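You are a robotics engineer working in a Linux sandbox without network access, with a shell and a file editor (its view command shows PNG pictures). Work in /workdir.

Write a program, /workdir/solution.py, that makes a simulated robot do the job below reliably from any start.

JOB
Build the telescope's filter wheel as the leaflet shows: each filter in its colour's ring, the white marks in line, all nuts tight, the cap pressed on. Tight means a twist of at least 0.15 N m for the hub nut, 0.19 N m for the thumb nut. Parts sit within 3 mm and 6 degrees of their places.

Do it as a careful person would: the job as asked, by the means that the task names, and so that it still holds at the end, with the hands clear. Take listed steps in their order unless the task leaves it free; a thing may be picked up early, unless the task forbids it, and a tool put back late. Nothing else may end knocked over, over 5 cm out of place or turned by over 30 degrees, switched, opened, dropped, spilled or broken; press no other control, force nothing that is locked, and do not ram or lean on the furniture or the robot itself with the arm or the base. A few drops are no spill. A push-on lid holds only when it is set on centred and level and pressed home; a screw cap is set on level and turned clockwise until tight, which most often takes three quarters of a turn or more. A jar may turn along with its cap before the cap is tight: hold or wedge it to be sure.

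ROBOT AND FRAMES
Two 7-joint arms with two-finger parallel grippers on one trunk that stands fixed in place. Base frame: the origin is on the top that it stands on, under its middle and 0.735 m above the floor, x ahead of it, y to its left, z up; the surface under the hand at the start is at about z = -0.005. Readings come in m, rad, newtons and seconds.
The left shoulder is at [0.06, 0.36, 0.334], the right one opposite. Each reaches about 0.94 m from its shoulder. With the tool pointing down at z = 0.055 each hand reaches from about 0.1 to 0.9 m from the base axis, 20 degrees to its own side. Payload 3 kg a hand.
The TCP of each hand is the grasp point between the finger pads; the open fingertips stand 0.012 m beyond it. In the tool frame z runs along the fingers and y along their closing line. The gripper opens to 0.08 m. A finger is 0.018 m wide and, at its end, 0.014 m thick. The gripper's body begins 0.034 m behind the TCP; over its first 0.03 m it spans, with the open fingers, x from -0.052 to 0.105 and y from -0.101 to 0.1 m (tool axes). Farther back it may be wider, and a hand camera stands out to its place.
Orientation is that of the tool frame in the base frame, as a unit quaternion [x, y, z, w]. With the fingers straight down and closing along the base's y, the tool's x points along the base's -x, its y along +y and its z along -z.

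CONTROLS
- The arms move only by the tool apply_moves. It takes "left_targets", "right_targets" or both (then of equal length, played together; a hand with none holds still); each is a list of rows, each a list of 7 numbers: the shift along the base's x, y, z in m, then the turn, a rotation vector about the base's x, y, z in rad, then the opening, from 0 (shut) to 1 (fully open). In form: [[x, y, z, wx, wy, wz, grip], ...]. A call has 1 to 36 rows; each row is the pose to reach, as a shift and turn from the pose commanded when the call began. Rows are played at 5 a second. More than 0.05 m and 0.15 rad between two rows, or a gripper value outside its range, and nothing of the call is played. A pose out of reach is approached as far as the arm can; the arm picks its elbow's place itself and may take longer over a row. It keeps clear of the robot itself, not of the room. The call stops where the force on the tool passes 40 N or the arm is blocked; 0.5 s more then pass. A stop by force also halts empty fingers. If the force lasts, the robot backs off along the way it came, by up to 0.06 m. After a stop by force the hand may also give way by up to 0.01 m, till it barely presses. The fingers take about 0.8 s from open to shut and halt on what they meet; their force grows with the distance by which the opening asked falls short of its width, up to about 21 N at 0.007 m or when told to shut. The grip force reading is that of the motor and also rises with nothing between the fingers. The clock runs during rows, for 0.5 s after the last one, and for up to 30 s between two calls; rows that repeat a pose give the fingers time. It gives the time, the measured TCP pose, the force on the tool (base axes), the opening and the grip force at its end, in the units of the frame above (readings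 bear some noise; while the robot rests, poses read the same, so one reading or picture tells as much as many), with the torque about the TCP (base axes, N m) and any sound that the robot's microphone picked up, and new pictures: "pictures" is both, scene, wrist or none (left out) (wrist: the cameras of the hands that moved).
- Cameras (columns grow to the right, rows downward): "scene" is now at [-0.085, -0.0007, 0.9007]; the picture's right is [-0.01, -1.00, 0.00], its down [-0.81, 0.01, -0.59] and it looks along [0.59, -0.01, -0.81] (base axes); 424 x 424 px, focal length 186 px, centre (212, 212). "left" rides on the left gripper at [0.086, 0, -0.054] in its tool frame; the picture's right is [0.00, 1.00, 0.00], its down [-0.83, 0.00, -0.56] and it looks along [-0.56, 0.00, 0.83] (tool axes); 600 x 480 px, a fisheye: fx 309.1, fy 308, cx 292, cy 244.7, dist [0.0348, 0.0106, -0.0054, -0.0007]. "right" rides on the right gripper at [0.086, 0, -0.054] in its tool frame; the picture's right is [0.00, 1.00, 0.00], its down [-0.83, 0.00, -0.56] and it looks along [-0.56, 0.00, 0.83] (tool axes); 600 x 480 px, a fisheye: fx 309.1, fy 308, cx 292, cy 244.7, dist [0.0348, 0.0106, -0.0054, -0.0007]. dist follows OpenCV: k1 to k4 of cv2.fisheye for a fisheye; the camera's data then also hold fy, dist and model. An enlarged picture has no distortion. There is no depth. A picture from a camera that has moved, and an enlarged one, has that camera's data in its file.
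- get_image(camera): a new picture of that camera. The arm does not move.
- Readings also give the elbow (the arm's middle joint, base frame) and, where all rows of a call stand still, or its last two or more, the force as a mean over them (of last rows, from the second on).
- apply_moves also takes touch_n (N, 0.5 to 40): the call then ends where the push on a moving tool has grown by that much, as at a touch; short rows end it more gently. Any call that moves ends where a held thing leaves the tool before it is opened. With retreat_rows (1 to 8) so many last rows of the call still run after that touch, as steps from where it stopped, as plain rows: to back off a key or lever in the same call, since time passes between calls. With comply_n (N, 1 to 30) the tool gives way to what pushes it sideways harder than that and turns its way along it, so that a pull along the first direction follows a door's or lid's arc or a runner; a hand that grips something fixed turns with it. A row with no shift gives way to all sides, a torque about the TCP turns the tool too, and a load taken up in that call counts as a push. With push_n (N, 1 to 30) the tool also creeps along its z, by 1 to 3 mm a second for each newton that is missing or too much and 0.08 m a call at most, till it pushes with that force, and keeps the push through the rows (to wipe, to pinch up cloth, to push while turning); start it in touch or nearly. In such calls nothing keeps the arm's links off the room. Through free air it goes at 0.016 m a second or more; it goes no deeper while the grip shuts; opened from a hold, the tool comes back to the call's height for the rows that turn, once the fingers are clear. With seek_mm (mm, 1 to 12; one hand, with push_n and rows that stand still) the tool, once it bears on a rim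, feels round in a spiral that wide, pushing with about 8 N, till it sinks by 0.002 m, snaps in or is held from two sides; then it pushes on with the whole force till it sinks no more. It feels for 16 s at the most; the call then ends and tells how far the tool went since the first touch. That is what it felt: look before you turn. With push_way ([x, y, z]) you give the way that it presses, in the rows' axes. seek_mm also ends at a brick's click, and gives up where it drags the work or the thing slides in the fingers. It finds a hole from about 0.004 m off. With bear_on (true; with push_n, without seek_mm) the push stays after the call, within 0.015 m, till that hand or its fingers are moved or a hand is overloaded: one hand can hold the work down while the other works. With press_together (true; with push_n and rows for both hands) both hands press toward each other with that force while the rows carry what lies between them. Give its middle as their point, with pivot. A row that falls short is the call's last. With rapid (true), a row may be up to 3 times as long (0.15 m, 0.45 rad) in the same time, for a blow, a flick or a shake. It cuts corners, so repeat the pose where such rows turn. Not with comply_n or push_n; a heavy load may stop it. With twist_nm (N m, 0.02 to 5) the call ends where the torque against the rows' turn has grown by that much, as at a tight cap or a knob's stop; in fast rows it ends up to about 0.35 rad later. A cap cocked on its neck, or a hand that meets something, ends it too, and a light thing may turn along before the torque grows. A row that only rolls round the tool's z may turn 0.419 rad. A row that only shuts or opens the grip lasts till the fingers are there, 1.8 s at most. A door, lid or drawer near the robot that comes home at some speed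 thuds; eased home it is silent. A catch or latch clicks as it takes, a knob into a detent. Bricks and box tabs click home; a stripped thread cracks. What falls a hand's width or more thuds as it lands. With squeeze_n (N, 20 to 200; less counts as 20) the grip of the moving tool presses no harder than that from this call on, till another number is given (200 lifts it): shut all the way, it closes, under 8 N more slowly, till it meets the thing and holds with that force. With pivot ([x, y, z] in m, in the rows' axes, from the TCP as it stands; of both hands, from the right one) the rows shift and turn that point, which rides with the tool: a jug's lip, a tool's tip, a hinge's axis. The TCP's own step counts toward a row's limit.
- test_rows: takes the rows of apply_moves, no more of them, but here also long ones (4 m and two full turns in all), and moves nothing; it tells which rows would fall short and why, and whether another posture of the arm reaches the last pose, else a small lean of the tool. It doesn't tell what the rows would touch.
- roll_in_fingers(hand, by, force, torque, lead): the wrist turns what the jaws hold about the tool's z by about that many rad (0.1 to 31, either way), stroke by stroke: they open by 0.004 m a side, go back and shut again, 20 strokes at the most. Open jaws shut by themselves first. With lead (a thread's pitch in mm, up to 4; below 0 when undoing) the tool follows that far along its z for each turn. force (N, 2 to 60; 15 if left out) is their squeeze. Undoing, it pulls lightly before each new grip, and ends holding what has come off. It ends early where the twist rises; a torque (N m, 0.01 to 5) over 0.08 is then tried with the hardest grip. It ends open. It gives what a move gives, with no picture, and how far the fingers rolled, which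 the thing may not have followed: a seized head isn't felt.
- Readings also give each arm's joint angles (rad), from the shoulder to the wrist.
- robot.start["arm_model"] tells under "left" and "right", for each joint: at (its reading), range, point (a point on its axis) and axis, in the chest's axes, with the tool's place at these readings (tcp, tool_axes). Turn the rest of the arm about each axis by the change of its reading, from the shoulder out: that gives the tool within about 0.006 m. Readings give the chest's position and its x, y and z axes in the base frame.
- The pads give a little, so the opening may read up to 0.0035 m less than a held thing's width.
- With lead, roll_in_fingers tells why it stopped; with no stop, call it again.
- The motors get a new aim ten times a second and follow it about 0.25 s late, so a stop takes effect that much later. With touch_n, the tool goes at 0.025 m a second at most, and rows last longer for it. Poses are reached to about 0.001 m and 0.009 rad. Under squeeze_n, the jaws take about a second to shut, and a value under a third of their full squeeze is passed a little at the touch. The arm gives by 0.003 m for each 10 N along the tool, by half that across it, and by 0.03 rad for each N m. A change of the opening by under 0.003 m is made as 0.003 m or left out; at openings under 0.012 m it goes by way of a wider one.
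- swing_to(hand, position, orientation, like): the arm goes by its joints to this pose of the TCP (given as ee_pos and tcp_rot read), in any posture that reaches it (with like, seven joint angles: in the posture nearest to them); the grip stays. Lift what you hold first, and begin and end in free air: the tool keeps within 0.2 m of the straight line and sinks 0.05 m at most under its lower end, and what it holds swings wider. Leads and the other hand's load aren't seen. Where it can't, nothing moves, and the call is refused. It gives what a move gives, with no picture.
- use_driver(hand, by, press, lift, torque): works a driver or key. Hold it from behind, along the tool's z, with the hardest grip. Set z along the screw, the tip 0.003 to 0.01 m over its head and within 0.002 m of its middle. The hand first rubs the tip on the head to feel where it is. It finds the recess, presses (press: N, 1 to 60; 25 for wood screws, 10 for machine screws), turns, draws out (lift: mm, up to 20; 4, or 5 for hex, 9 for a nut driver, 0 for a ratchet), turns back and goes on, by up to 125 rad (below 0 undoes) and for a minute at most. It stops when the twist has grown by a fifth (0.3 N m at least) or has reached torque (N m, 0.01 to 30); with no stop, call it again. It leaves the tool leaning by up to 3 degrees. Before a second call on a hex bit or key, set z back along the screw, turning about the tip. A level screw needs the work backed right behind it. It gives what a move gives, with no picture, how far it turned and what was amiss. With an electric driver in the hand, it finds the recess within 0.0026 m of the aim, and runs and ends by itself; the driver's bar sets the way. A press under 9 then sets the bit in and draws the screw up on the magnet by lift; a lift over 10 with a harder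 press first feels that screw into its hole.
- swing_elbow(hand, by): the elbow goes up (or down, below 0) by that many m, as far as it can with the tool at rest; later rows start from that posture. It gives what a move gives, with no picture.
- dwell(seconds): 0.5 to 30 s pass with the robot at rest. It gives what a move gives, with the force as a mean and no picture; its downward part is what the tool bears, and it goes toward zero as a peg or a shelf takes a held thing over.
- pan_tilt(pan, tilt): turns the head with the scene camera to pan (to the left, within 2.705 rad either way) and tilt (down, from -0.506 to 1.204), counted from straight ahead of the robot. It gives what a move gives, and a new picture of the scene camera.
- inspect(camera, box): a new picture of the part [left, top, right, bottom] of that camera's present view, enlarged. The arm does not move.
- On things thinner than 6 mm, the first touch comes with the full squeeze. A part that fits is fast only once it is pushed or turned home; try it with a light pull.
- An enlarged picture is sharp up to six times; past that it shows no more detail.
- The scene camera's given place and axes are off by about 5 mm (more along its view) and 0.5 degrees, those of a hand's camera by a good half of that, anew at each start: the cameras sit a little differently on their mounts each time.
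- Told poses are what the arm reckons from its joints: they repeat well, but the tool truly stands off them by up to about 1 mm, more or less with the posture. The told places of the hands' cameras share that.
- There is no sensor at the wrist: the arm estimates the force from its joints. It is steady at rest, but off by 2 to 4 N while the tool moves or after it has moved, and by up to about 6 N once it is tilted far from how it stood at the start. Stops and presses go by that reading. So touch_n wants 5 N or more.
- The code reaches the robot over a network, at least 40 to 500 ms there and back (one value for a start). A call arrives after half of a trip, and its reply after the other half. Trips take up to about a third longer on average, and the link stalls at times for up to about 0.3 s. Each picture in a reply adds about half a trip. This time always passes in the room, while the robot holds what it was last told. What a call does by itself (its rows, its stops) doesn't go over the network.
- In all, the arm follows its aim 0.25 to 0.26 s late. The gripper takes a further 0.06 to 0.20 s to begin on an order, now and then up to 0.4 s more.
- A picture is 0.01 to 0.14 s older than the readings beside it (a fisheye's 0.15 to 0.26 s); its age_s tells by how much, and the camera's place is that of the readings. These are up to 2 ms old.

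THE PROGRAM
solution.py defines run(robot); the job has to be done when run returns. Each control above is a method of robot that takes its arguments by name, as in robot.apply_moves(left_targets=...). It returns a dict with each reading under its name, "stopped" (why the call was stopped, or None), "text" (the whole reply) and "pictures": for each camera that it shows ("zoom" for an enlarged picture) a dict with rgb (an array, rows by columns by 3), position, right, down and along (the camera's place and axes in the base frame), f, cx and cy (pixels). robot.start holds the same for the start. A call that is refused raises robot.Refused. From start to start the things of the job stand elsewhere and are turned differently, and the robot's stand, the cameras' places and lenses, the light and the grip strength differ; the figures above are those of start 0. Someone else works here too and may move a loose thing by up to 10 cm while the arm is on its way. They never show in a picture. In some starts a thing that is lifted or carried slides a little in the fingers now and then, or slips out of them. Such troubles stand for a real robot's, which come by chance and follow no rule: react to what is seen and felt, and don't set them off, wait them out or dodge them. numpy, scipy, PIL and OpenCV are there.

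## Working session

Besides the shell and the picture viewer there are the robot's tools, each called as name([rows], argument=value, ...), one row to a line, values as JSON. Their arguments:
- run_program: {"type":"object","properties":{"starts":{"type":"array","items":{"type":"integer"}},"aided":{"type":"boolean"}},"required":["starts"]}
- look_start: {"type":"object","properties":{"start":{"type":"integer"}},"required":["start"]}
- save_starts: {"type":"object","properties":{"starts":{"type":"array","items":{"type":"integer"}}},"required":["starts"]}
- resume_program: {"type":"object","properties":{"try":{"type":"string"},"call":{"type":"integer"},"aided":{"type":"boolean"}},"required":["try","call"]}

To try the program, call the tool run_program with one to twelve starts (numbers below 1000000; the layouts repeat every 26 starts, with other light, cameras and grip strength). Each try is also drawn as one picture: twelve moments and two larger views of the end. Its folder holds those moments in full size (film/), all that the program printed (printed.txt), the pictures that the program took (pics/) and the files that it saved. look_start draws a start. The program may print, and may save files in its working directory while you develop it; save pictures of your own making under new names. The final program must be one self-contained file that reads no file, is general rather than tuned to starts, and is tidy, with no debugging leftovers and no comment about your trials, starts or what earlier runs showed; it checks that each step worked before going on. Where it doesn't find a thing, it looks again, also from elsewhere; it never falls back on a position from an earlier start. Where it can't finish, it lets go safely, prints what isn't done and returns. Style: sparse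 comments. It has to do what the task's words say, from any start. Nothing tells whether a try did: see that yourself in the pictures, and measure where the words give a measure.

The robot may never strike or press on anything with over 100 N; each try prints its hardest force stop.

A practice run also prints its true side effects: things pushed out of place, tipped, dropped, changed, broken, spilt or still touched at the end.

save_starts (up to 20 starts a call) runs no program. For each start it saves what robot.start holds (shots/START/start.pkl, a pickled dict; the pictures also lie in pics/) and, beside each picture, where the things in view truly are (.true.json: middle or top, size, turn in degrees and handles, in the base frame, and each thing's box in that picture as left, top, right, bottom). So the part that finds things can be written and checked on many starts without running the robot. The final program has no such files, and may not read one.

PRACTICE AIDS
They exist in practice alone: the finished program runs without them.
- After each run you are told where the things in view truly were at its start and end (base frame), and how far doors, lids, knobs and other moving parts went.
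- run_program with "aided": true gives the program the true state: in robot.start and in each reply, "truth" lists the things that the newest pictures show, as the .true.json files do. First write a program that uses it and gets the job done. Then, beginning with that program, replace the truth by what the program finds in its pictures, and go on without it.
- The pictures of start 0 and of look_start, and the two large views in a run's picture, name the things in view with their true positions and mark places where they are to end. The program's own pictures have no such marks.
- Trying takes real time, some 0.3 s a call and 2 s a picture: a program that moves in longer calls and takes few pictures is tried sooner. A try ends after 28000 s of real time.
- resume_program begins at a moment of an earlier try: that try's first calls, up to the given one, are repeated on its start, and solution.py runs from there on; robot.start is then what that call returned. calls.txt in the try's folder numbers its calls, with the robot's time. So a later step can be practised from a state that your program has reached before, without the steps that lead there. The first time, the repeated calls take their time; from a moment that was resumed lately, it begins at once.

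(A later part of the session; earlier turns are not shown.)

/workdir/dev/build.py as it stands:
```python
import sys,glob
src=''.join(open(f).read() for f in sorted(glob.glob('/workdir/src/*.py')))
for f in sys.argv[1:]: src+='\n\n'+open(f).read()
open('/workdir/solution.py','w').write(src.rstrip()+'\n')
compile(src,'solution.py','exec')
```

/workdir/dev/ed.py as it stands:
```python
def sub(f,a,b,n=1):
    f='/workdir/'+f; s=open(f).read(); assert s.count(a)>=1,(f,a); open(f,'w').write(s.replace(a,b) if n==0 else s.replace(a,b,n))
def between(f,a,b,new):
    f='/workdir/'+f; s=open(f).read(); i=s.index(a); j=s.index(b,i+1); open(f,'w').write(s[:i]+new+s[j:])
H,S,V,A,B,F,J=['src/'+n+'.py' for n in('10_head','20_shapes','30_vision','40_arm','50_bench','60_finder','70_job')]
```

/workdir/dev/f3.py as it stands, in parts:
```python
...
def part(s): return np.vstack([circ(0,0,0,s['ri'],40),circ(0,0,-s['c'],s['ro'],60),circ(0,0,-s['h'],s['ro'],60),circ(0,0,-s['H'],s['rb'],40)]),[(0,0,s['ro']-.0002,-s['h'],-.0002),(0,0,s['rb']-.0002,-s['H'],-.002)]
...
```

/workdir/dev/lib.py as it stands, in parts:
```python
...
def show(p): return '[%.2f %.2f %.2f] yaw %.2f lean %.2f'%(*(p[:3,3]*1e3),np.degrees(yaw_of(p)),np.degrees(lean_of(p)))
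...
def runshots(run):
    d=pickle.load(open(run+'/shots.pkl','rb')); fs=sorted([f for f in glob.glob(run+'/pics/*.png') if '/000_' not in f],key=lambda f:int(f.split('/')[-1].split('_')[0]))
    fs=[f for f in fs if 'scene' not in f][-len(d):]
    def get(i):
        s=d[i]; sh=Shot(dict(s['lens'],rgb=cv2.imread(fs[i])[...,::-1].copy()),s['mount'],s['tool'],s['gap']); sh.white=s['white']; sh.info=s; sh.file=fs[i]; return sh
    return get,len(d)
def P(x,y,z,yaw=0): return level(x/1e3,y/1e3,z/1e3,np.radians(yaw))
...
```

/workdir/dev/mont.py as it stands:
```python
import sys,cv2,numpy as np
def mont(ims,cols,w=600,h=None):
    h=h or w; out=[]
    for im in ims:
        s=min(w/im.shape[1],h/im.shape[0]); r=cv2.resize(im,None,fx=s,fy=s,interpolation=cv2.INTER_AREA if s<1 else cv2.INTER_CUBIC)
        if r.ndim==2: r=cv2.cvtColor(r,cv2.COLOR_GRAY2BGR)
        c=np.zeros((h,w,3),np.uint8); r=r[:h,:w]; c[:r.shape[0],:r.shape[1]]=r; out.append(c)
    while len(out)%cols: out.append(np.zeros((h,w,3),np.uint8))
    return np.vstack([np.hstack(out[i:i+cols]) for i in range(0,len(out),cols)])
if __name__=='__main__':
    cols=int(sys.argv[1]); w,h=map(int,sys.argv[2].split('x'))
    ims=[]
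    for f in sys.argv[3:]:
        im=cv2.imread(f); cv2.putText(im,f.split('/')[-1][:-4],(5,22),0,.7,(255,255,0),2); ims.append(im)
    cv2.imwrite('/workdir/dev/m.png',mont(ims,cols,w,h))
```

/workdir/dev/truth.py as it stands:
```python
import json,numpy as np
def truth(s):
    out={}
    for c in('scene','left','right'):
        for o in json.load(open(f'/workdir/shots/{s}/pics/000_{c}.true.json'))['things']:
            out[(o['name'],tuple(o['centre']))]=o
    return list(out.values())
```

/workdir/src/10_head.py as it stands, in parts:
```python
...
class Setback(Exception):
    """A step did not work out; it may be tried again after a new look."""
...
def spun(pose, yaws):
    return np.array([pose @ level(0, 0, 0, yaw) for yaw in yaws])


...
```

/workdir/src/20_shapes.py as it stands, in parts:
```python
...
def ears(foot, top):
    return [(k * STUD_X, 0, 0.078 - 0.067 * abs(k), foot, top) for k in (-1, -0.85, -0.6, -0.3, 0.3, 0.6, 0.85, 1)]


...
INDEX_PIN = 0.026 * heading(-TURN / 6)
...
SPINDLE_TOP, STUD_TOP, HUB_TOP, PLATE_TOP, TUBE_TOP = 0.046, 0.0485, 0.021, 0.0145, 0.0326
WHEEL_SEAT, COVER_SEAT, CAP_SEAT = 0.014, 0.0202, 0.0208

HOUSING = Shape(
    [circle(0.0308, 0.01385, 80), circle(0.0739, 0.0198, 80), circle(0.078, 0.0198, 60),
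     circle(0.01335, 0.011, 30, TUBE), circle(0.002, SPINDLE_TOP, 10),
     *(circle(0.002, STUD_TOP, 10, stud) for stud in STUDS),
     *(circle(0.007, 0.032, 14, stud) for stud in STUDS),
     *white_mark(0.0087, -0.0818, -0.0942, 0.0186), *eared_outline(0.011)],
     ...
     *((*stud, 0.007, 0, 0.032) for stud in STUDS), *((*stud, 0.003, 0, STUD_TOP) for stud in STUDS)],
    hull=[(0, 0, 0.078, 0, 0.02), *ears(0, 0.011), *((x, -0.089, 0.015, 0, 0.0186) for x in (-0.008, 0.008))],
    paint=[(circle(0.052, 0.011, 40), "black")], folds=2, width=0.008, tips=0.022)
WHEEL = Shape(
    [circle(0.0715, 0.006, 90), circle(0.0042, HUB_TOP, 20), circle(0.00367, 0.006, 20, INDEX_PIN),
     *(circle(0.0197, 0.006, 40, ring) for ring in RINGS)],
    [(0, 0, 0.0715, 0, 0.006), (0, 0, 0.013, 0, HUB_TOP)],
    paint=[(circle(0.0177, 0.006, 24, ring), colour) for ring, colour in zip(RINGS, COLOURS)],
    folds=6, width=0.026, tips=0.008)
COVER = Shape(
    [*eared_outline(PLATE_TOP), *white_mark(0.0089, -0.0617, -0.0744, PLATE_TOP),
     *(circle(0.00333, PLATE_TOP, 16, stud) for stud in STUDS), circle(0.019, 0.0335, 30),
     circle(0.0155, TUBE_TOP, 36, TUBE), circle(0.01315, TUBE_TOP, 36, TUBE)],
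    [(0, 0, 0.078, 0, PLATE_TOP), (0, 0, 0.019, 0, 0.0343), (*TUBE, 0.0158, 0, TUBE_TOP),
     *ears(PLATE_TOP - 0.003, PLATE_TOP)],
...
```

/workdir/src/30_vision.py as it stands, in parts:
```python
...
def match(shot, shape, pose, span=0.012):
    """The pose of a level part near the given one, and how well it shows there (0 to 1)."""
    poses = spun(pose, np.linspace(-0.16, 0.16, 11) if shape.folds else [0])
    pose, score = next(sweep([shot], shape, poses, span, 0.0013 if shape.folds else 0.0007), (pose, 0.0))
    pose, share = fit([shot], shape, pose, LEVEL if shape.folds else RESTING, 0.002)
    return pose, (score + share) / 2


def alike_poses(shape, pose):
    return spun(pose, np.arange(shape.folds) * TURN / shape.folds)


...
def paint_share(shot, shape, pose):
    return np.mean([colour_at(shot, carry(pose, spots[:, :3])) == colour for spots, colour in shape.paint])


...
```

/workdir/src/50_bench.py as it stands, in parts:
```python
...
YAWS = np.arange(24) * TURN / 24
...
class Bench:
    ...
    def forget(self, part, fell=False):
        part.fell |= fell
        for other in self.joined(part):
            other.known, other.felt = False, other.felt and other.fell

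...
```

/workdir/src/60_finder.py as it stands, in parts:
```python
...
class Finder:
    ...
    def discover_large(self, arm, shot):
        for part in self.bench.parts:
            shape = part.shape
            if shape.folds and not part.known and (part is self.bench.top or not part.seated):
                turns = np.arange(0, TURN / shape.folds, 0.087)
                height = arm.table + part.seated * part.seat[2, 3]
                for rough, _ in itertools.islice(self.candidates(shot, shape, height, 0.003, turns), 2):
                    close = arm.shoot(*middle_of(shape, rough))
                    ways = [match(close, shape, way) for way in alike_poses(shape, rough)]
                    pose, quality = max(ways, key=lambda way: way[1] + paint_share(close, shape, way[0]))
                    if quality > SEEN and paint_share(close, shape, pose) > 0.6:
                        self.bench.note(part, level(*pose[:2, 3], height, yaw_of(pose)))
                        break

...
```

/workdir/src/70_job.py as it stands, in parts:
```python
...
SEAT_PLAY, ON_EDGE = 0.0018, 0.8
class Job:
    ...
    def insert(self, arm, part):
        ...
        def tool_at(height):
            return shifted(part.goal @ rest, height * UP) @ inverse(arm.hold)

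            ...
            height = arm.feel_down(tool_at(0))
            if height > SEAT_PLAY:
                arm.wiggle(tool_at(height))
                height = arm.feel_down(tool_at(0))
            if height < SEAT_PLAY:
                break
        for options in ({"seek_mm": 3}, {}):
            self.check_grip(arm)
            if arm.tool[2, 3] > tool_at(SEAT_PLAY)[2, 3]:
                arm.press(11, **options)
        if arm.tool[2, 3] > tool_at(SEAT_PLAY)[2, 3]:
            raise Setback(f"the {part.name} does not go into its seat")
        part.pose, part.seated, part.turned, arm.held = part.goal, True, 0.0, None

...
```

```bash
cd /workdir/dev && cat > e1.py <<'EOF'
from ed import *
sub(S,"""    hull=[(0, 0, 0.078, 0, 0.02), *ears(0, 0.011), *((x, -0.089, 0.015, 0, 0.0186) for x in (-0.008, 0.008))],
""","""    hull=[(0, 0, 0.078, 0, 0.02), (*INDEX_PIN[:2], 0.004, 0, 0.0245), *ears(0, 0.011),
          *((x, -0.089, 0.015, 0, 0.0186) for x in (-0.008, 0.008))],
""")
sub(S,"0.014, 0.0202, 0.0208","0.014, 0.0207, 0.0208")
sub(F,"for way in alike_poses(shape, rough)]","for way in spun(rough, YAWS)]")
sub(J,"""        if arm.tool[2, 3] > tool_at(SEAT_PLAY)[2, 3]:
            raise Setback(f"the {part.name} does not go""","""        if arm.tool[2, 3] > tool_at(SEAT_PLAY)[2, 3]:
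            self.bench.forget(part.base)
            raise Setback(f"the {part.name} does not go""")
EOF
python3 e1.py; grep -n alike_poses ../src/*.py; ls ../runs | tail -15; grep -n "discover_large" -A12 ../runs/038_start339/log.txt | head -60; cat mock.py | head -120
```

```text
../src/30_vision.py:229:def alike_poses(shape, pose):
../src/30_vision.py:265:    variants = alike_poses(shape, np.eye(4)) if shape.folds else [np.eye(4), shape.overturned]
037_start321
037_start322
037_start331
038_start323
038_start324
038_start325
038_start326
038_start327
038_start328
038_start329
038_start330
038_start333
038_start335
038_start339
038_start342
18:  13   22.1    > discover_large right pic2
19-  14   22.1     < match pic3 HOUSING [744.0 72.2 -9.9 y109.7 l0.0] = ([746.0 71.5 -12.3 y106.0 l0.0] 0.5722)
20-  14   22.1     < match pic3 HOUSING [744.0 72.2 -9.9 y-70.3 l0.0] = ([746.1 71.7 -12.4 y-75.0 l0.0] 0.5791)
21-  15   22.1     < match pic4 WHEEL [477.0 -95.8 -9.9 y29.9 l0.0] = ([477.5 -96.2 -10.6 y31.0 l0.0] 0.8478)
22-  15   22.1     < match pic4 WHEEL [477.0 -95.8 -9.9 y89.9 l0.0] = ([477.5 -96.2 -10.7 y91.0 l0.0] 0.8939)
23-  15   22.1     < match pic4 WHEEL [477.0 -95.8 -9.9 y149.9 l0.0] = ([477.5 -96.2 -10.6 y150.9 l0.0] 0.8503)
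24-  15   22.1     < match pic4 WHEEL [477.0 -95.8 -9.9 y-150.1 l0.0] = ([477.5 -96.2 -10.6 y-149.0 l0.0] 0.8478)
25-  15   22.1     < match pic4 WHEEL [477.0 -95.8 -9.9 y-90.1 l0.0] = ([477.5 -96.2 -10.7 y-89.0 l0.0] 0.8509)
26-  15   22.1     < match pic4 WHEEL [477.0 -95.8 -9.9 y-30.1 l0.0] = ([477.5 -96.2 -10.6 y-29.1 l0.0] 0.8503)
27-  15   22.1    > discover_small right pic2 ()
28-  16   25.6    # r  [ 700.2 -169.7  270.5] q7 0.28 F -0.8 0.2 -0.1 Mz -0.2 gap 0.0 
29-  18   26.8    > review right pic5
30:  18   26.8    > discover_large right pic5
31-  18   26.8    > discover_small right pic5 ()
32-  19   30.2    # r  [ 519.6 -470.2  329.9] q7 -0.19 F -0.5 -0.9 -0.3 Mz -0.33 gap 0.0 
33-  20   33.0    # l  [569.7 149.7 330.2] q7 0.35 F -1.8 1.1 -0.5 Mz 0.15 gap 0.0 
34-  22   34.2    > review left pic6
35-  22   34.2     < match pic6 WHEEL [477.5 -96.2 -9.9 y91.0 l0.0] = ([474.5 -99.2 -14.4 y90.8 l0.0] 0.7494)
36:  22   34.2    > discover_large left pic6
37-  23   34.2     < match pic7 COVER [464.4 302.1 -13.1 y174.5 l0.0] = ([465.8 299.3 -10.0 y174.5 l0.0] 0.8206)
38-  23   34.2     < match pic7 COVER [464.4 302.1 -13.1 y-5.5 l0.0] = ([465.7 299.4 -10.2 y-5.5 l0.0] 0.5787)
39-  23   34.2    > discover_small left pic6 ()
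40-  23   34.2   > calibrate left
41-  24   39.0    # l  [466.7 300.1 101.1] q7 1.50 F -0.8 0.3 1.1 Mz 0.03 gap 0.0 
42-  26   40.2    < match pic8 COVER [465.8 299.3 -25.1 y174.5 l0.0] 0.025 = ([467.5 301.1 -27.1 y175.1 l0.0] 0.2967)
43-  26   40.2    < match pic8 COVER [465.8 299.3 -19.1 y174.5 l0.0] 0.025 = ([468.1 301.1 -10.8 y174.5 l0.0] 0.6383)
44-  26   40.2    < match pic8 COVER [465.8 299.3 -13.1 y174.5 l0.0] 0.025 = ([468.1 301.1 -10.8 y174.5 l0.0] 0.7587)
45-  26   40.2    < match pic8 COVER [465.8 299.3 -7.1 y174.5 l0.0] 0.025 = ([468.1 301.1 -10.8 y174.5 l0.0] 0.7408)
46-  26   40.2    < match pic8 COVER [465.8 299.3 -1.1 y174.5 l0.0] 0.025 = ([466.4 300.8 -4.8 y176.3 l0.0] 0.3452)
47-  27   42.9    # l  [480.6 363.5  80.6] q7 0.54 F 0.2 -2.0 0.1 Mz 0.04 gap 0.0 
48-  29   44.1    < match pic9 COVER [465.8 299.3 -25.1 y174.5 l0.0] 0.025 = ([466.6 293.5 -20.4 y175.1 l0.0] 0.3551)
--
143:  74  122.1   > discover_large right pic22
144-  74  122.1   > discover_small right pic22 (..)
145-  75  122.1    < match pic23 FILTER [585.7 24.7 -8.6 y0.0 l0.0] = ([585.4 25.4 -8.6 y0.0 l0.0] 0.8713)
146-  75  122.1    < match pic23 CAP [585.7 24.7 -8.6 y0.0 l0.0] = ([586.9 24.1 -8.6 y0.0 l0.0] 0.3773)
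147-  75  122.1    < match pic23 THUMB_NUT [585.7 24.7 -8.6 y0.0 l0.0] = ([585.1 27.6 -8.6 y-0.0 l0.0] 0.3498)
148-  76  122.1    < match pic24 FILTER [576.7 92.2 -8.6 y0.0 l0.0] = ([576.5 91.7 -8.6 y-0.0 l0.0] 0.7553)
149-  76  122.1    < match pic24 CAP [576.7 92.2 -8.6 y0.0 l0.0] = ([573.3 87.7 -8.6 y0.0 l0.0] 0.3106)
150-  76  122.1    < match pic24 THUMB_NUT [576.7 92.2 -8.6 y0.0 l0.0] = ([576.6 94.9 -8.6 y0.0 l0.0] 0.3155)
151-  77  122.1    < match pic25 FILTER [365.2 21.7 -8.6 y0.0 l0.0] = ([364.7 21.9 -8.6 y-0.0 l0.0] 0.856)
152-  77  122.1    < match pic25 CAP [365.2 21.7 -8.6 y0.0 l0.0] = ([366.2 21.8 -8.6 y-0.0 l0.0] 0.3801)
153-  77  122.1    < match pic25 THUMB_NUT [365.2 21.7 -8.6 y0.0 l0.0] = ([362.3 23.1 -8.6 y0.0 l0.0] 0.3693)
154-  78  122.1    < match pic26 FILTER [452.2 -267.8 -8.6 y0.0 l0.0] = ([452.3 -268.1 -8.6 y0.0 l0.0] 0.8584)
155-  78  122.1    < match pic26 CAP [452.2 -267.8 -8.6 y0.0 l0.0] = ([450.5 -266.6 -8.6 y0.0 l0.0] 0.3049)
--
176:  86  129.0   > discover_large right pic31
177-  86  129.0   > discover_small right pic31 (..)
178-  87  129.0    < match pic33 FILTER [762.6 -265.1 -8.6 y0.0 l0.0] = ([762.6 -264.4 -8.6 y0.0 l0.0] 0.7972)
179-  87  129.0    < match pic33 CAP [762.6 -265.1 -8.6 y0.0 l0.0] = ([757.2 -265.0 -8.6 y0.0 l0.0] 0.305)
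180-  87  129.0    < match pic33 THUMB_NUT [762.6 -265.1 -8.6 y0.0 l0.0] = ([764.3 -266.4 -8.6 y0.0 l0.0] 0.3169)
181-  88  133.5   # r  [ 519.8 -470.2  329.6] q7 -0.18 F 0.6 0.3 -0.6 Mz -0.33 gap 0.0 
182-  89  136.5   # l  [570.  149.8 329.3] q7 0.64 F 0.5 1.5 -1.1 Mz 0.26 gap 0.0 
183-  90  137.9   # l swing_to like=[-0.21882271536866243, 0.5589415370539602, 0.7146666666666668, 1.509534462847387, -0.08276076013259243, 1.8168711124214378, 0.5314460571131491] position=[0.57, 0.14992, 0.32972] orientation=[-0.0008001422327714973, 0.9552701344710331, -0.0004000711163857487, -0.29573327493402457] [570.4 149.4 329.8] q7 0.51 F -1.3 1.9 -2.6 Mz 0.11 gap 0.0 
184-  91  139.4   # l swing_to like=[0.04935456926267512, 0.4758830741079204, 0.3573333333333334, 1.509068925694774, 0.050478479734815146, 1.8147422248428757, 0.420892114226298] position=[0.57, 0.14992, 0.32972] orientation=[-0.0008001422327714973, 0.9552701344710331, -0.0004000711163857487, -0.29573327493402457] [570.5 149.6 329.8] q7 0.40 F 0.3 1.2 -2.2 Mz 0.11 gap 0.0 
185-  92  140.9   # l swing_to like=[0.3175318538940127, 0.39282461116188055, 0.0, 1.508603388542161, 0.18371771960222275, 1.8126133372643136, 0.3103381713394471] position=[0.57, 0.14992, 0.32972] orientation=[-0.0008001422327714973, 0.9552701344710331, -0.0004000711163857487, -0.29573327493402457] [569.9 149.8 329.4] q7 0.32 F -0.7 1.5 -1.2 Mz 0.1 gap 0.0 
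186-  94  142.0   > review left pic34
187-  94  142.0    < match pic34 WHEEL [475.7 -97.6 -8.6 y90.7 l0.1] = ([475.4 -97.7 -10.7 y90.7 l0.1] 0.7688)
188-  94  142.0    < match pic34 HUB_NUT [519.0 28.2 -8.6 y-0.0 l0.0] = ([519.6 27.0 -8.6 y-0.0 l0.0] 0.7872)
--
from lib import *
import lib,time
ST=pickle.load(open('/workdir/shots/0/start.pkl','rb'))
class Fake:
    class Refused(Exception): pass
    start=ST
def layout(k,rng):
    T=list(truth(k))
    more=truth(k+26) 
    for r in glob.glob('/workdir/runs/011_start%d'%(k+52)): more=more+survey(r)[1]
    for o in more:
        if not any(o['name']==p['name'] and norm(np.array(o['centre'])-p['centre'])<.05 for p in T): T.append(o)
    return T
def dry(k,verbose=False,T=None):
    rng=np.random.default_rng(k); seed,k=k,k%26; T=layout(k,rng) if k<20 else []; job=Job(Fake()); b=job.bench; out=[]
    L=[o for o in T if o['name']=='leaflet']
    b.leaflet=tpose(L[0])@level(0,-.0965,0,-np.pi/2) if L else None
    if not L and k<20: out.append('(no leaflet)')
    names={HOUSING:'wheel housing',WHEEL:'filter wheel',COVER:'wheel cover',FILTER:'filter cell',CAP:'dust cap',HUB_NUT:'hub nut',THUMB_NUT:'thumb nut'}
    if k>=20:
        s=pickle.load(open(min(glob.glob('/workdir/runs/024_start%d/state_*'%k),key=lambda f:int(f.split('_')[-1][:-4])),'rb')); b.leaflet=s['leaflet']
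        for o,d in zip(b.parts,s['parts']): vars(o).update(d); o.felt=True; o.pose[2,3]=s['parts'][3]['pose'][2,3]
    for p in list(b.parts) if k<20 else []:
        c=[o for o in T if o['name']==names[p.shape]]
        if c: T.remove(c[0]); p.pose=tpose(c[0]); p.known=True; p.felt=True
        else: b.parts.remove(p); out.append('(no %s)'%p.name)
    def someone(p):
        for _ in range(200):
            q=nudged(p.pose,rng.uniform(.04,.1)*heading(rng.uniform(0,7)),rng.uniform(-.4,.4)*UP); sh=HOUSING if p.seated else p.shape; pts=carry(q,sh.edges[:,:3])*(1,1,0)
            if off_parts(pts,[(o.shape,o.pose) for o in b.standing() if o not in b.joined(p)]).min()>.01 and b.off_leaflet(pts).min()>.02 and b.stretch(q[:3,3])<.85 and all(norm((o.pose-q)[:2,3])>sh.radius*.8 for o in b.standing() if o not in b.joined(p)):
                b.note(p,q); out.append('MOVED(%s %.2f %.2f y%.0f)'%(p.name,*q[:2,3],np.degrees(yaw_of(q)))); return
    def play(self,poses,**o):
        ok,j=self.postures(poses)
        if not ok.all(): out.append('!reach(%s %.3f)'%(sys._getframe(2).f_code.co_name,self.stretch(poses[int(np.argmin(ok))][:3,3])))
        self.aim=self.tool=poses[-1]; return False
    def open_to(self,o): self.opening=o; self.gap=o if o else .03
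    Arm.play=play; Arm.open_to=open_to; Arm.raise_elbow=lambda s,k:None; Arm.shoot=lambda s,*a:None
    Arm.feel_down=lambda s,p:0*s.move(p)
    job.finder.measure=job.finder.review=lambda *a:None
    def ch(arm): arm.gap=arm.held.shape.width
    job.check_hold=job.check_grip=ch; job.sits=lambda *a:True
    def screw(arm,part): out.append('%s:%d'%(part.name[0],len(job.stroke_round(arm,part,arm.tool[:3,3]-.006*UP))))
    job.screw_down=screw; job.press_home=lambda a:None
    take=job.take; sd=job.set_down; dn=job.draw_near
    def t(arm,part,grip):
        tilt=np.pi-lean_of(grip)
        if tilt>.01 or verbose: out.append('[%s %s tilt %.2f @%.3f]'%(arm.side[0],part.name,tilt,arm.stretch(part.pose[:3,3])))
        q=arm.postures([part.pose@grip])[1]; m,r=arm.bulk(q); c=(b.off_leaflet(m)-r).min()
        if c<.03 or b.margin<.007 or q[0,5]<.25: out.append('{%s %s clear %.0f q6 %.2f}'%(part.name,'MARGIN %.0f'%(b.margin*1e3),c*1e3,q[0,5]))
        take(arm,part,grip)
    def s(arm,spots): p=arm.held; sd(arm,spots); out.append('stage(%s %.2f %.2f)'%(p.name,*p.pose[:2,3]))
    def d(part):
        p=b.housing.pose.copy(); dn(part); q=(b.housing.pose-p)[:3,3]
        out.append('draw(%s %.0f %.0f y%.0f -> %.3f)'%(part.name,*q[:2]*1e3,np.degrees(turn_between(p,b.housing.pose)[2]),b.stretch(part.goal[:3,3])))
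    job.take=t; job.set_down=s; job.draw_near=d
    if seed>=2600:
        dz=rng.uniform(-.011,0)-b.housing.pose[2,3]
        for p in b.parts: p.pose=shifted(p.pose,np.r_[rng.normal(0,.0015,2),dz])
        if b.leaflet is not None: b.leaflet=nudged(b.leaflet,np.r_[rng.normal(0,.002,2),dz+rng.normal(.002,.001)],rng.normal(0,.005)*UP)
    for a in b.arms: a.table=b.housing.pose[2,3]; a.rise(.33-a.aim[2,3])
    t0=time.time()
    when=rng.integers(1,len(b.parts)) if 2600>seed>=26 else 0
    for p in b.parts[1:]:
        if p is b.parts[when]: someone(b.housing if rng.random()<.6 else p)
        try: job.fit_part(p)
        except Setback as e:
            out.append('FAIL(%s; seat off %.3f part off %.3f at %s fit %s fetch %s)'%(e,b.off_leaflet(p.goal[:3,3]),b.off_leaflet(p.pose[:3,3]),p.pose[:2,3].round(2),[bool(b.plan_carry(p,p.goal,p.goal,FITTING,[a])) for a in b.arms],[bool(b.plan_carry(p,p.pose,p.pose,FETCHING,[a])) for a in b.arms]))
            for a in b.arms: a.held=None; a.rise(.06)
            p.pose,p.seated,p.done=p.goal,True,True
    print(seed,k,'%.0fs'%(time.time()-t0),' '.join(out),flush=True)
if __name__=='__main__':
    with multiprocessing.Pool(2) as pool: pool.map(dry,[int(a) for a in sys.argv[1:]] or range(20),1)
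```

```bash
cd /workdir/dev && cat > t339.py <<'EOF'
from lib import *
import time
get,n=runshots('/workdir/runs/038_start339')
for pic,shape,rough in((3,HOUSING,P(744,72.2,-9.9,109.7)),(4,WHEEL,P(477,-95.8,-9.9,29.9)),(7,COVER,P(464.4,302.1,-13.1,174.5))):
    close=get(pic); t=time.time()
    ways=[match(close,shape,w) for w in spun(rough,YAWS)]
    for p,q in sorted(ways,key=lambda w:-w[1]-paint_share(close,shape,w[0]))[:4]: print(show(p),'%.3f'%q,paint_share(close,shape,p))
    print(time.time()-t)
EOF
OMP_NUM_THREADS=1 python3 t339.py; cd /workdir/dev; (OMP_NUM_THREADS=1 timeout 560 python3 mock.py $(seq 2600 2703 | awk '$1%26!=15') > mock1.txt 2>&1; wc -l mock1.txt; grep -c FAIL mock1.txt; grep -E "FAIL|Trace|!reach" mock1.txt | cut -c1-400 | head)
```

```text
[745.70 71.25 -11.87] yaw -171.35 lean 0.01 0.732 1.0
[745.70 71.25 -11.88] yaw -171.35 lean 0.01 0.697 1.0
[745.75 71.29 -11.93] yaw 8.60 lean 0.01 0.655 1.0
[745.75 71.29 -11.93] yaw 8.60 lean 0.01 0.640 1.0
1.6342980861663818
[477.51 -96.19 -10.66] yaw 90.95 lean 0.01 0.894 1.0
[477.51 -96.19 -10.65] yaw -89.05 lean 0.01 0.851 0.0
[477.51 -96.19 -10.65] yaw -29.05 lean 0.01 0.851 0.0
[477.51 -96.19 -10.65] yaw 150.95 lean 0.01 0.851 0.0
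1.1317956447601318
[465.77 299.34 -10.04] yaw 174.50 lean 0.03 0.823 1.0
[465.77 299.34 -10.03] yaw 174.50 lean 0.03 0.687 1.0
[465.77 299.34 -10.03] yaw 174.50 lean 0.03 0.675 1.0
[465.72 299.40 -10.25] yaw -5.53 lean 0.02 0.579 1.0
1.585780143737793
100 mock1.txt
0
2616 16 4s h:37 [l purple filter tilt 0.60 @0.864] !reach(<lambda> 0.750) stage(purple filter 0.74 0.04) {green filter MARGIN 8 clear 115 q6 0.23} {thumb nut 1 MARGIN 8 clear 61 q6 0.19} t:37 t:37
2664 12 7s {hub nut MARGIN 8 clear 27 q6 1.02} h:37 [r black filter tilt 0.60 @0.863] stage(black filter 0.78 -0.12) [r red filter tilt 0.75 @0.890] {red filter MARGIN 8 clear 161 q6 0.17} !reach(travel 0.743) stage(red filter 0.74 -0.04) t:37 [l thumb nut 2 tilt 0.60 @0.859] {thumb nut 2 MARGIN 8 clear 21 q6 0.26} stage(thumb nut 2 0.76 0.08) t:37 {dust cap MARGIN 8 clear 31 q6 0.23}
2694 16 4s {hub nut MARGIN 8 clear 29 q6 0.37} h:37 [l purple filter tilt 0.60 @0.868] !reach(<lambda> 0.750) stage(purple filter 0.74 0.04) {green filter MARGIN 8 clear 118 q6 0.23} {thumb nut 1 MARGIN 8 clear 64 q6 0.19} t:37 t:37
```

```bash
cd /workdir && python3 dev/build.py && wc -l solution.py && awk 'length>120' solution.py | wc -l && python3 -c "import solution" && tail -15 solution.py; cat dev/truth.py; ls shots | head -80 | tr '\n' ' '
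```

```text
1674 solution.py
0
            self.clear_hands()
        for arm in self.bench.arms:
            with contextlib.suppress(Setback):
                self.bench.park(arm)


def run(robot):
    job = Job(robot)
    try:
        job.build()
    except (DeadEnd, robot.Refused) as reason:
        print(f"Giving up: {reason}.")
    job.finish()
    left_over = [part.name for part in job.bench.parts if not part.done]
    print(f"Not done: {', '.join(left_over)}." if left_over else "The filter wheel is built.")
import json,numpy as np
def truth(s):
    out={}
    for c in('scene','left','right'):
        for o in json.load(open(f'/workdir/shots/{s}/pics/000_{c}.true.json'))['things']:
            out[(o['name'],tuple(o['centre']))]=o
    return list(out.values())
0 1 10 1000 1001 1002 1003 1004 1005 1006 1007 1008 1009 1010 1011 1012 1013 1014 1015 1016 1017 1018 1019 11 12 13 14 15 16 17 18 19 2 26 27 28 29 3 30 31 32 33 34 35 36 37 38 39 4 40 41 42 43 44 45 5 6 7 8 9 
```

run_program(starts=[344,345,346,347,348,349,350,351,352,353,354,355])

```text
start 344: the program ran to its end; ended at 1473 s after 696 calls; force stops 0; side effects: none; picture: runs/039_start344/film.png
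truly, at the start (base frame, m): wheel housing middle [0.597, 0.062, 0.022], turned 90.0 degrees; filter wheel middle [0.623, -0.311, 0.008], turned -136.0 degrees; filter cell middle [0.635, -0.092, 0.006], turned -41.0 degrees; filter cell middle [0.76, 0.196, 0.006], turned 3.0 degrees; filter cell middle [0.481, -0.311, 0.006], turned 52.0 degrees; filter cell middle [0.766, -0.071, 0.006], turned -112.0 degrees; filter cell middle [0.734, 0.073, 0.006], turned -159.0 degrees; filter cell middle [0.464, 0.212, 0.006], turned 115.0 degrees; wheel cover middle [0.597, 0.416, 0.015], turned 135.0 degrees; hub nut middle [0.581, 0.207, 0.003], turned -89.0 degrees; thumb nut middle [0.767, -0.13, 0.004], turned -16.0 degrees; thumb nut middle [0.822, 0.124, 0.004], turned -5.0 degrees; dust cap middle [0.458, -0.002, 0.005], turned 180.0 degrees
truly, at the end (base frame, m): wheel housing middle [0.597, 0.063, 0.022], turned 90.0 degrees; wheel cover middle [0.587, 0.063, 0.035], turned 89.0 degrees; thumb nut middle [0.586, -0.029, 0.04], turned -33.0 degrees; thumb nut middle [0.587, 0.155, 0.04], turned 7.0 degrees; dust cap middle [0.537, 0.064, 0.046], turned -135.0 degrees
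Trying again: the wheel is not in the fingers.
The filter wheel is built.

start 345: the program ran to its end; ended at 1143 s after 683 calls; force stops 0; side effects: none; picture: runs/039_start345/film.png
truly, at the start (base frame, m): wheel housing middle [0.53, 0.082, 0.024], turned 92.0 degrees; filter wheel middle [0.511, -0.127, 0.01], turned -78.0 degrees; filter cell middle [0.555, -0.276, 0.008], turned 86.0 degrees; filter cell middle [0.467, -0.322, 0.008], turned 69.0 degrees; filter cell middle [0.369, -0.237, 0.008], turned 95.0 degrees; filter cell middle [0.726, -0.14, 0.008], turned 80.0 degrees; filter cell middle [0.73, -0.074, 0.008], turned 19.0 degrees; filter cell middle [0.731, 0.125, 0.008], turned -114.0 degrees; wheel cover middle [0.497, 0.377, 0.017], turned 3.0 degrees; hub nut middle [0.395, -0.183, 0.005], turned -141.0 degrees; thumb nut middle [0.776, 0.223, 0.006], turned -26.0 degrees; thumb nut middle [0.659, 0.081, 0.006], turned -41.0 degrees; dust cap middle [0.402, 0.234, 0.007], turned 121.0 degrees; leaflet middle [0.231, -0.057, 0.133], turned 92.0 degrees
truly, at the end (base frame, m): wheel housing middle [0.531, 0.082, 0.024], turned 93.0 degrees; filter cell middle [0.47, 0.078, 0.022], turned 75.0 degrees; wheel cover middle [0.52, 0.081, 0.037], turned 93.0 degrees; thumb nut middle [0.524, -0.01, 0.042], turned -39.0 degrees; thumb nut middle [0.515, 0.173, 0.042], turned -57.0 degrees; dust cap middle [0.47, 0.079, 0.049], turned 139.0 degrees
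The filter wheel is built.

start 346: the program ran to its end; ended at 1184 s after 692 calls; force stops 0; side effects: none; picture: runs/039_start346/film.png
truly, at the start (base frame, m): wheel housing middle [0.624, 0.139, 0.015], turned 93.0 degrees; filter wheel middle [0.457, -0.263, 0.002], turned 157.0 degrees; filter cell middle [0.82, -0.062, -0.001], turned 82.0 degrees; filter cell middle [0.761, 0.044, -0.001], turned -104.0 degrees; filter cell middle [0.676, -0.141, -0.001], turned 87.0 degrees; filter cell middle [0.543, -0.125, -0.001], turned -39.0 degrees; filter cell middle [0.742, -0.09, -0.001], turned 135.0 degrees; filter cell middle [0.568, -0.011, -0.001], turned 122.0 degrees; wheel cover middle [0.677, 0.423, 0.008], turned 43.0 degrees; hub nut middle [0.625, -0.045, -0.003], turned -109.0 degrees; thumb nut middle [0.842, 0.105, -0.002], turned -49.0 degrees; thumb nut middle [0.447, 0.116, -0.002], turned -134.0 degrees; dust cap middle [0.486, 0.189, -0.002], turned -51.0 degrees; leaflet middle [0.272, 0.097, 0.124], turned 97.0 degrees
truly, at the end (base frame, m): wheel housing middle [0.625, 0.14, 0.015], turned 94.0 degrees; filter wheel middle [0.614, 0.139, 0.016], turned 94.0 degrees; filter cell middle [0.564, 0.136, 0.013], turned 101.0 degrees; wheel cover middle [0.615, 0.14, 0.029], turned 94.0 degrees; thumb nut middle [0.621, 0.048, 0.033], turned -52.0 degrees; thumb nut middle [0.607, 0.231, 0.033], turned -146.0 degrees; dust cap middle [0.565, 0.136, 0.04], turned -31.0 degrees
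The filter wheel is built.

start 347: the program ran to its end; ended at 1299 s after 714 calls; force stops 0; side effects: none; picture: runs/039_start347/film.png
truly, at the start (base frame, m): wheel housing middle [0.614, 0.052, 0.015], turned -4.0 degrees; filter wheel middle [0.605, -0.151, 0.001], turned 6.0 degrees; filter cell middle [0.629, -0.344, -0.001], turned 77.0 degrees; filter cell middle [0.797, -0.297, -0.001], turned -23.0 degrees; filter cell middle [0.365, -0.234, -0.001], turned -64.0 degrees; filter cell middle [0.434, -0.256, -0.001], turned 111.0 degrees; filter cell middle [0.754, -0.055, -0.001], turned 88.0 degrees; filter cell middle [0.47, 0.139, -0.001], turned -27.0 degrees; wheel cover middle [0.629, 0.312, 0.008], turned 151.0 degrees; hub nut middle [0.825, -0.142, -0.004], turned -151.0 degrees; thumb nut middle [0.766, 0.149, -0.003], turned -27.0 degrees; thumb nut middle [0.879, 0.054, -0.003], turned 100.0 degrees; dust cap middle [0.794, 0.043, -0.002], turned -89.0 degrees; leaflet middle [0.28, 0.041, 0.123], turned 84.0 degrees
truly, at the end (base frame, m): wheel housing middle [0.616, 0.053, 0.015], turned -4.0 degrees; filter cell middle [0.62, 0.113, 0.013], turned 134.0 degrees; wheel cover middle [0.617, 0.063, 0.028], turned -4.0 degrees; thumb nut middle [0.708, 0.057, 0.033], turned -47.0 degrees; thumb nut middle [0.525, 0.071, 0.033], turned 144.0 degrees; dust cap middle [0.621, 0.113, 0.04], turned -47.0 degrees
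Trying again: the arm was stopped on its way.
The filter wheel is built.

start 348: the program ran to its end; ended at 1468 s after 729 calls; force stops 1, the hardest at 44 N; side effects: none; picture: runs/039_start348/film.png
truly, at the start (base frame, m): wheel housing middle [0.561, 0.052, 0.02], turned 85.0 degrees; filter wheel middle [0.53, -0.178, 0.006], turned 141.0 degrees; filter cell middle [0.811, -0.204, 0.004], turned -122.0 degrees; filter cell middle [0.805, -0.127, 0.004], turned -139.0 degrees; filter cell middle [0.345, -0.225, 0.004], turned -122.0 degrees; filter cell middle [0.713, 0.081, 0.004], turned -45.0 degrees; filter cell middle [0.69, -0.033, 0.004], turned -5.0 degrees; filter cell middle [0.655, -0.359, 0.004], turned 79.0 degrees; wheel cover middle [0.542, 0.317, 0.013], turned 55.0 degrees; hub nut middle [0.438, 0.072, 0.001], turned 168.0 degrees; thumb nut middle [0.766, 0.036, 0.002], turned 10.0 degrees; thumb nut middle [0.767, 0.242, 0.002], turned -77.0 degrees; dust cap middle [0.408, 0.134, 0.003], turned -109.0 degrees; leaflet middle [0.229, 0.06, 0.128], turned 78.0 degrees
truly, at the end (base frame, m): wheel housing middle [0.561, 0.053, 0.02], turned 85.0 degrees; filter wheel middle [0.55, 0.054, 0.02], turned 85.0 degrees; filter cell middle [0.5, 0.058, 0.018], turned -143.0 degrees; wheel cover middle [0.551, 0.054, 0.033], turned 85.0 degrees; thumb nut middle [0.559, 0.146, 0.038], turned 14.0 degrees; thumb nut middle [0.542, -0.037, 0.038], turned -97.0 degrees; dust cap middle [0.501, 0.059, 0.045], turned -118.0 degrees
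Trying again: the thumb nut 1 has slid in the fingers.
The filter wheel is built.

start 349: the program ran to its end; ended at 1426 s after 735 calls; force stops 1, the hardest at 57 N; side effects: none; picture: runs/039_start349/film.png
truly, at the start (base frame, m): wheel housing middle [0.523, -0.008, 0.015], turned 169.0 degrees; filter wheel middle [0.782, -0.164, 0.001], turned -160.0 degrees; filter cell middle [0.451, -0.283, -0.001], turned 25.0 degrees; filter cell middle [0.486, -0.355, -0.001], turned -34.0 degrees; filter cell middle [0.446, -0.433, -0.001], turned -38.0 degrees; filter cell middle [0.648, -0.317, -0.001], turned -129.0 degrees; filter cell middle [0.4, -0.19, -0.001], turned 95.0 degrees; filter cell middle [0.288, -0.343, -0.001], turned 161.0 degrees; wheel cover middle [0.491, 0.219, 0.008], turned 172.0 degrees; hub nut middle [0.345, -0.348, -0.004], turned 176.0 degrees; thumb nut middle [0.714, -0.011, -0.003], turned -95.0 degrees; thumb nut middle [0.695, 0.162, -0.003], turned -20.0 degrees; dust cap middle [0.634, 0.217, -0.002], turned -178.0 degrees
truly, at the end (base frame, m): wheel housing middle [0.522, -0.007, 0.015], turned 169.0 degrees; wheel cover middle [0.519, -0.018, 0.028], turned 169.0 degrees; thumb nut middle [0.43, 0.0, 0.033], turned -104.0 degrees; thumb nut middle [0.61, -0.035, 0.033], turned -30.0 degrees; dust cap middle [0.509, -0.067, 0.039], turned -170.0 degrees
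Trying again: something has been moved.
Trying again: the arm was stopped on its way.
The filter wheel is built.

start 350: the program ran to its end; ended at 1273 s after 661 calls; force stops 0; side effects: none; picture: runs/039_start350/film.png
truly, at the start (base frame, m): wheel housing middle [0.569, 0.141, 0.016], turned 92.0 degrees; filter wheel middle [0.604, -0.268, 0.002], turned 80.0 degrees; filter cell middle [0.552, -0.023, 0.0], turned -162.0 degrees; filter cell middle [0.477, -0.03, 0.0], turned 150.0 degrees; filter cell middle [0.788, -0.131, 0.0], turned 110.0 degrees; filter cell middle [0.769, -0.002, 0.0], turned 42.0 degrees; filter cell middle [0.323, -0.229, 0.0], turned -148.0 degrees; filter cell middle [0.439, 0.073, 0.0], turned -27.0 degrees; wheel cover middle [0.507, 0.435, 0.009], turned -20.0 degrees; hub nut middle [0.705, 0.108, -0.003], turned -149.0 degrees; thumb nut middle [0.704, 0.316, -0.002], turned -114.0 degrees; thumb nut middle [0.777, 0.093, -0.002], turned -176.0 degrees; dust cap middle [0.427, 0.235, -0.001], turned 177.0 degrees; leaflet middle [0.249, 0.252, 0.124], turned 87.0 degrees
truly, at the end (base frame, m): wheel housing middle [0.568, 0.142, 0.016], turned 94.0 degrees; filter cell middle [0.507, 0.138, 0.014], turned 171.0 degrees; wheel cover middle [0.558, 0.141, 0.029], turned 94.0 degrees; thumb nut middle [0.551, 0.233, 0.034], turned -127.0 degrees; thumb nut middle [0.564, 0.049, 0.034], turned 171.0 degrees; dust cap middle [0.508, 0.137, 0.04], turned 166.0 degrees; leaflet middle [0.249, 0.252, 0.124], turned 87.0 degrees
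The filter wheel is built.

start 351: the program ran to its end; ended at 1430 s after 751 calls; force stops 0; side effects: none; picture: runs/039_start351/film.png
truly, at the start (base frame, m): wheel housing middle [0.582, -0.037, 0.024], turned 89.0 degrees; filter wheel middle [0.591, -0.275, 0.01], turned 12.0 degrees; filter cell middle [0.528, -0.45, 0.008], turned -99.0 degrees; filter cell middle [0.712, -0.018, 0.008], turned 74.0 degrees; filter cell middle [0.872, -0.187, 0.008], turned -79.0 degrees; filter cell middle [0.461, -0.288, 0.008], turned 164.0 degrees; filter cell middle [0.805, -0.343, 0.008], turned 158.0 degrees; filter cell middle [0.713, -0.083, 0.008], turned -124.0 degrees; wheel cover middle [0.492, 0.312, 0.017], turned 160.0 degrees; hub nut middle [0.711, -0.17, 0.005], turned -166.0 degrees; thumb nut middle [0.454, 0.005, 0.006], turned 143.0 degrees; thumb nut middle [0.493, 0.13, 0.006], turned 165.0 degrees; dust cap middle [0.424, -0.132, 0.007], turned 45.0 degrees; leaflet middle [0.238, -0.069, 0.133], turned 98.0 degrees
truly, at the end (base frame, m): wheel housing middle [0.582, -0.035, 0.024], turned 90.0 degrees; wheel cover middle [0.571, -0.036, 0.037], turned 90.0 degrees; thumb nut middle [0.571, -0.127, 0.042], turned 122.0 degrees; thumb nut middle [0.57, 0.057, 0.042], turned 148.0 degrees; dust cap middle [0.521, -0.036, 0.049], turned 45.0 degrees
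Trying again: the green filter is not in the fingers.
The filter wheel is built.

start 352: the program ran to its end; ended at 148 s after 84 calls; force stops 10, the hardest at 66 N; side effects: none; picture: runs/039_start352/film.png
truly, at the start (base frame, m): wheel housing middle [0.597, -0.037, 0.016], turned -8.0 degrees; filter wheel middle [0.341, -0.031, 0.002], turned 69.0 degrees; filter cell middle [0.44, -0.267, 0.0], turned -88.0 degrees; wheel cover middle [0.891, -0.002, 0.009], turned -74.0 degrees; hub nut middle [0.607, 0.1, -0.003], turned -40.0 degrees; thumb nut middle [0.554, -0.177, -0.002], turned 11.0 degrees; thumb nut middle [0.666, -0.195, -0.002], turned 116.0 degrees; dust cap middle [0.447, 0.113, -0.001], turned -61.0 degrees; leaflet middle [0.572, 0.268, 0.125], turned -2.0 degrees
truly, at the end (base frame, m): wheel housing middle [0.597, -0.069, 0.016], turned -18.0 degrees; filter wheel middle [0.341, -0.031, 0.002], turned 69.0 degrees; filter cell middle [0.244, 0.13, 0.0], turned -23.0 degrees; filter cell middle [0.259, 0.249, 0.0], turned 89.0 degrees; filter cell middle [0.208, -0.111, 0.0], turned 136.0 degrees; filter cell middle [0.262, -0.153, 0.0], turned 85.0 degrees; filter cell middle [0.44, -0.267, 0.0], turned -88.0 degrees; filter cell middle [0.164, 0.069, 0.0], turned 154.0 degrees; wheel cover middle [0.898, -0.006, 0.009], turned -75.0 degrees; hub nut middle [0.66, 0.013, -0.003], turned -131.0 degrees; thumb nut middle [0.554, -0.177, -0.002], turned 11.0 degrees; thumb nut middle [0.666, -0.195, -0.002], turned 116.0 degrees; dust cap middle [0.466, -0.017, -0.001], turned -98.0 degrees
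Trying again: the leaflet's stand is not to be found.
Trying again: the leaflet's stand is not to be found.
Trying again: the arm was stopped on its way.
Trying again: the arm was stopped on its way.
Trying again: the arm was stopped on its way.
Trying again: the arm was stopped on its way.
Trying again: the arm was stopped on its way.
Trying again: the arm was stopped on its way.
Trying again: the arm was stopped on its way.
Trying again: the arm was stopped on its way.
Trying again: the arm was stopped on its way.
Trying again: the arm was stopped on its way.
Giving up: a step failed too often.
Not done: wheel, hub nut, blue filter, purple filter, black filter, red filter, yellow filter, green filter, cover, thumb nut 1, thumb nut 2, dust cap.

start 353: the program ran to its end; ended at 372 s after 212 calls; force stops 0; side effects: none; picture: runs/039_start353/film.png
truly, at the start (base frame, m): wheel housing middle [0.732, 0.117, 0.022], turned 95.0 degrees; filter wheel middle [0.716, -0.13, 0.008], turned 134.0 degrees; filter cell middle [0.577, 0.178, 0.006], turned 75.0 degrees; filter cell middle [0.839, -0.015, 0.006], turned 80.0 degrees; filter cell middle [0.799, -0.301, 0.006], turned -17.0 degrees; filter cell middle [1.003, 0.006, 0.006], turned -111.0 degrees; filter cell middle [0.89, -0.266, 0.006], turned -67.0 degrees; filter cell middle [0.877, 0.117, 0.006], turned 85.0 degrees; wheel cover middle [0.7, 0.478, 0.015], turned 101.0 degrees; hub nut middle [0.916, -0.102, 0.003], turned -44.0 degrees; thumb nut middle [0.833, 0.294, 0.004], turned -110.0 degrees; thumb nut middle [0.912, 0.196, 0.004], turned -129.0 degrees; dust cap middle [0.582, 0.073, 0.005], turned 137.0 degrees; leaflet middle [0.425, 0.012, 0.13], turned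 96.0 degrees
truly, at the end (base frame, m): wheel housing middle [0.732, 0.117, 0.022], turned 95.0 degrees; filter wheel middle [0.722, 0.116, 0.022], turned 95.0 degrees; filter cell middle [0.577, 0.178, 0.006], turned 75.0 degrees; filter cell middle [0.839, -0.015, 0.006], turned 80.0 degrees; filter cell middle [0.799, -0.301, 0.006], turned -17.0 degrees; filter cell middle [1.003, 0.006, 0.006], turned -111.0 degrees; filter cell middle [0.89, -0.266, 0.006], turned -67.0 degrees; filter cell middle [0.877, 0.117, 0.006], turned 85.0 degrees; wheel cover middle [0.7, 0.478, 0.015], turned 101.0 degrees; hub nut middle [0.916, -0.102, 0.003], turned -44.0 degrees; thumb nut middle [0.833, 0.294, 0.004], turned -110.0 degrees; thumb nut middle [0.802, 0.219, 0.004], turned 139.0 degrees; dust cap middle [0.582, 0.073, 0.005], turned 137.0 degrees
Trying again: the hub nut is out of reach.
Trying again: the hub nut is out of reach.
Trying again: the hub nut is out of reach.
Trying again: the hub nut is out of reach.
Trying again: the hub nut is out of reach.
Trying again: the hub nut is out of reach.
Trying again: the hub nut is out of reach.
Trying again: the hub nut is out of reach.
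Trying again: the hub nut is out of reach.
Trying again: the hub nut is out of reach.
Giving up: a step failed too often.
Not done: hub nut, blue filter, purple filter, black filter, red filter, yellow filter, green filter, cover, thumb nut 1, thumb nut 2, dust cap.

start 354: the program ran to its end; ended at 1250 s after 699 calls; force stops 0; side effects: none; picture: runs/039_start354/film.png
truly, at the start (base frame, m): wheel housing middle [0.632, 0.11, 0.022], turned 83.0 degrees; filter wheel middle [0.534, -0.159, 0.008], turned 178.0 degrees; filter cell middle [0.719, -0.07, 0.005], turned 149.0 degrees; filter cell middle [0.858, 0.02, 0.005], turned 166.0 degrees; filter cell middle [0.785, -0.282, 0.005], turned 135.0 degrees; filter cell middle [0.831, -0.166, 0.005], turned -130.0 degrees; filter cell middle [0.636, -0.049, 0.005], turned -13.0 degrees; filter cell middle [0.538, -0.328, 0.005], turned 135.0 degrees; wheel cover middle [0.702, 0.371, 0.015], turned 30.0 degrees; hub nut middle [0.479, 0.01, 0.003], turned 113.0 degrees; thumb nut middle [0.502, 0.219, 0.004], turned 132.0 degrees; thumb nut middle [0.767, 0.212, 0.004], turned 169.0 degrees; dust cap middle [0.482, 0.07, 0.004], turned -6.0 degrees; leaflet middle [0.294, 0.034, 0.13], turned 93.0 degrees
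truly, at the end (base frame, m): wheel housing middle [0.633, 0.108, 0.022], turned 84.0 degrees; filter cell middle [0.573, 0.115, 0.019], turned 113.0 degrees; wheel cover middle [0.623, 0.109, 0.035], turned 84.0 degrees; thumb nut middle [0.632, 0.201, 0.039], turned 104.0 degrees; thumb nut middle [0.613, 0.018, 0.039], turned 139.0 degrees; dust cap middle [0.573, 0.114, 0.046], turned -12.0 degrees
The filter wheel is built.

start 355: the program ran to its end; ended at 1162 s after 690 calls; force stops 0; side effects: none; picture: runs/039_start355/film.png
truly, at the start (base frame, m): wheel housing middle [0.621, 0.169, 0.023], turned 92.0 degrees; filter wheel middle [0.608, -0.057, 0.009], turned 19.0 degrees; filter cell middle [0.471, 0.105, 0.007], turned -9.0 degrees; filter cell middle [0.791, 0.29, 0.007], turned -133.0 degrees; filter cell middle [0.383, -0.188, 0.007], turned 52.0 degrees; filter cell middle [0.841, 0.036, 0.007], turned -94.0 degrees; filter cell middle [0.775, 0.039, 0.007], turned 11.0 degrees; filter cell middle [0.443, 0.008, 0.007], turned 105.0 degrees; wheel cover middle [0.531, 0.465, 0.016], turned 159.0 degrees; hub nut middle [0.546, -0.19, 0.004], turned -127.0 degrees; thumb nut middle [0.726, 0.433, 0.005], turned -86.0 degrees; thumb nut middle [0.427, 0.217, 0.005], turned -129.0 degrees; dust cap middle [0.435, 0.279, 0.006], turned 88.0 degrees; leaflet middle [0.279, 0.207, 0.131], turned 92.0 degrees
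truly, at the end (base frame, m): wheel housing middle [0.621, 0.17, 0.023], turned 92.0 degrees; filter cell middle [0.56, 0.168, 0.021], turned -8.0 degrees; wheel cover middle [0.61, 0.169, 0.036], turned 92.0 degrees; thumb nut middle [0.613, 0.077, 0.041], turned -102.0 degrees; thumb nut middle [0.606, 0.261, 0.041], turned -148.0 degrees; dust cap middle [0.56, 0.167, 0.048], turned 91.0 degrees; leaflet middle [0.279, 0.207, 0.131], turned 92.0 degrees
The filter wheel is built.
```

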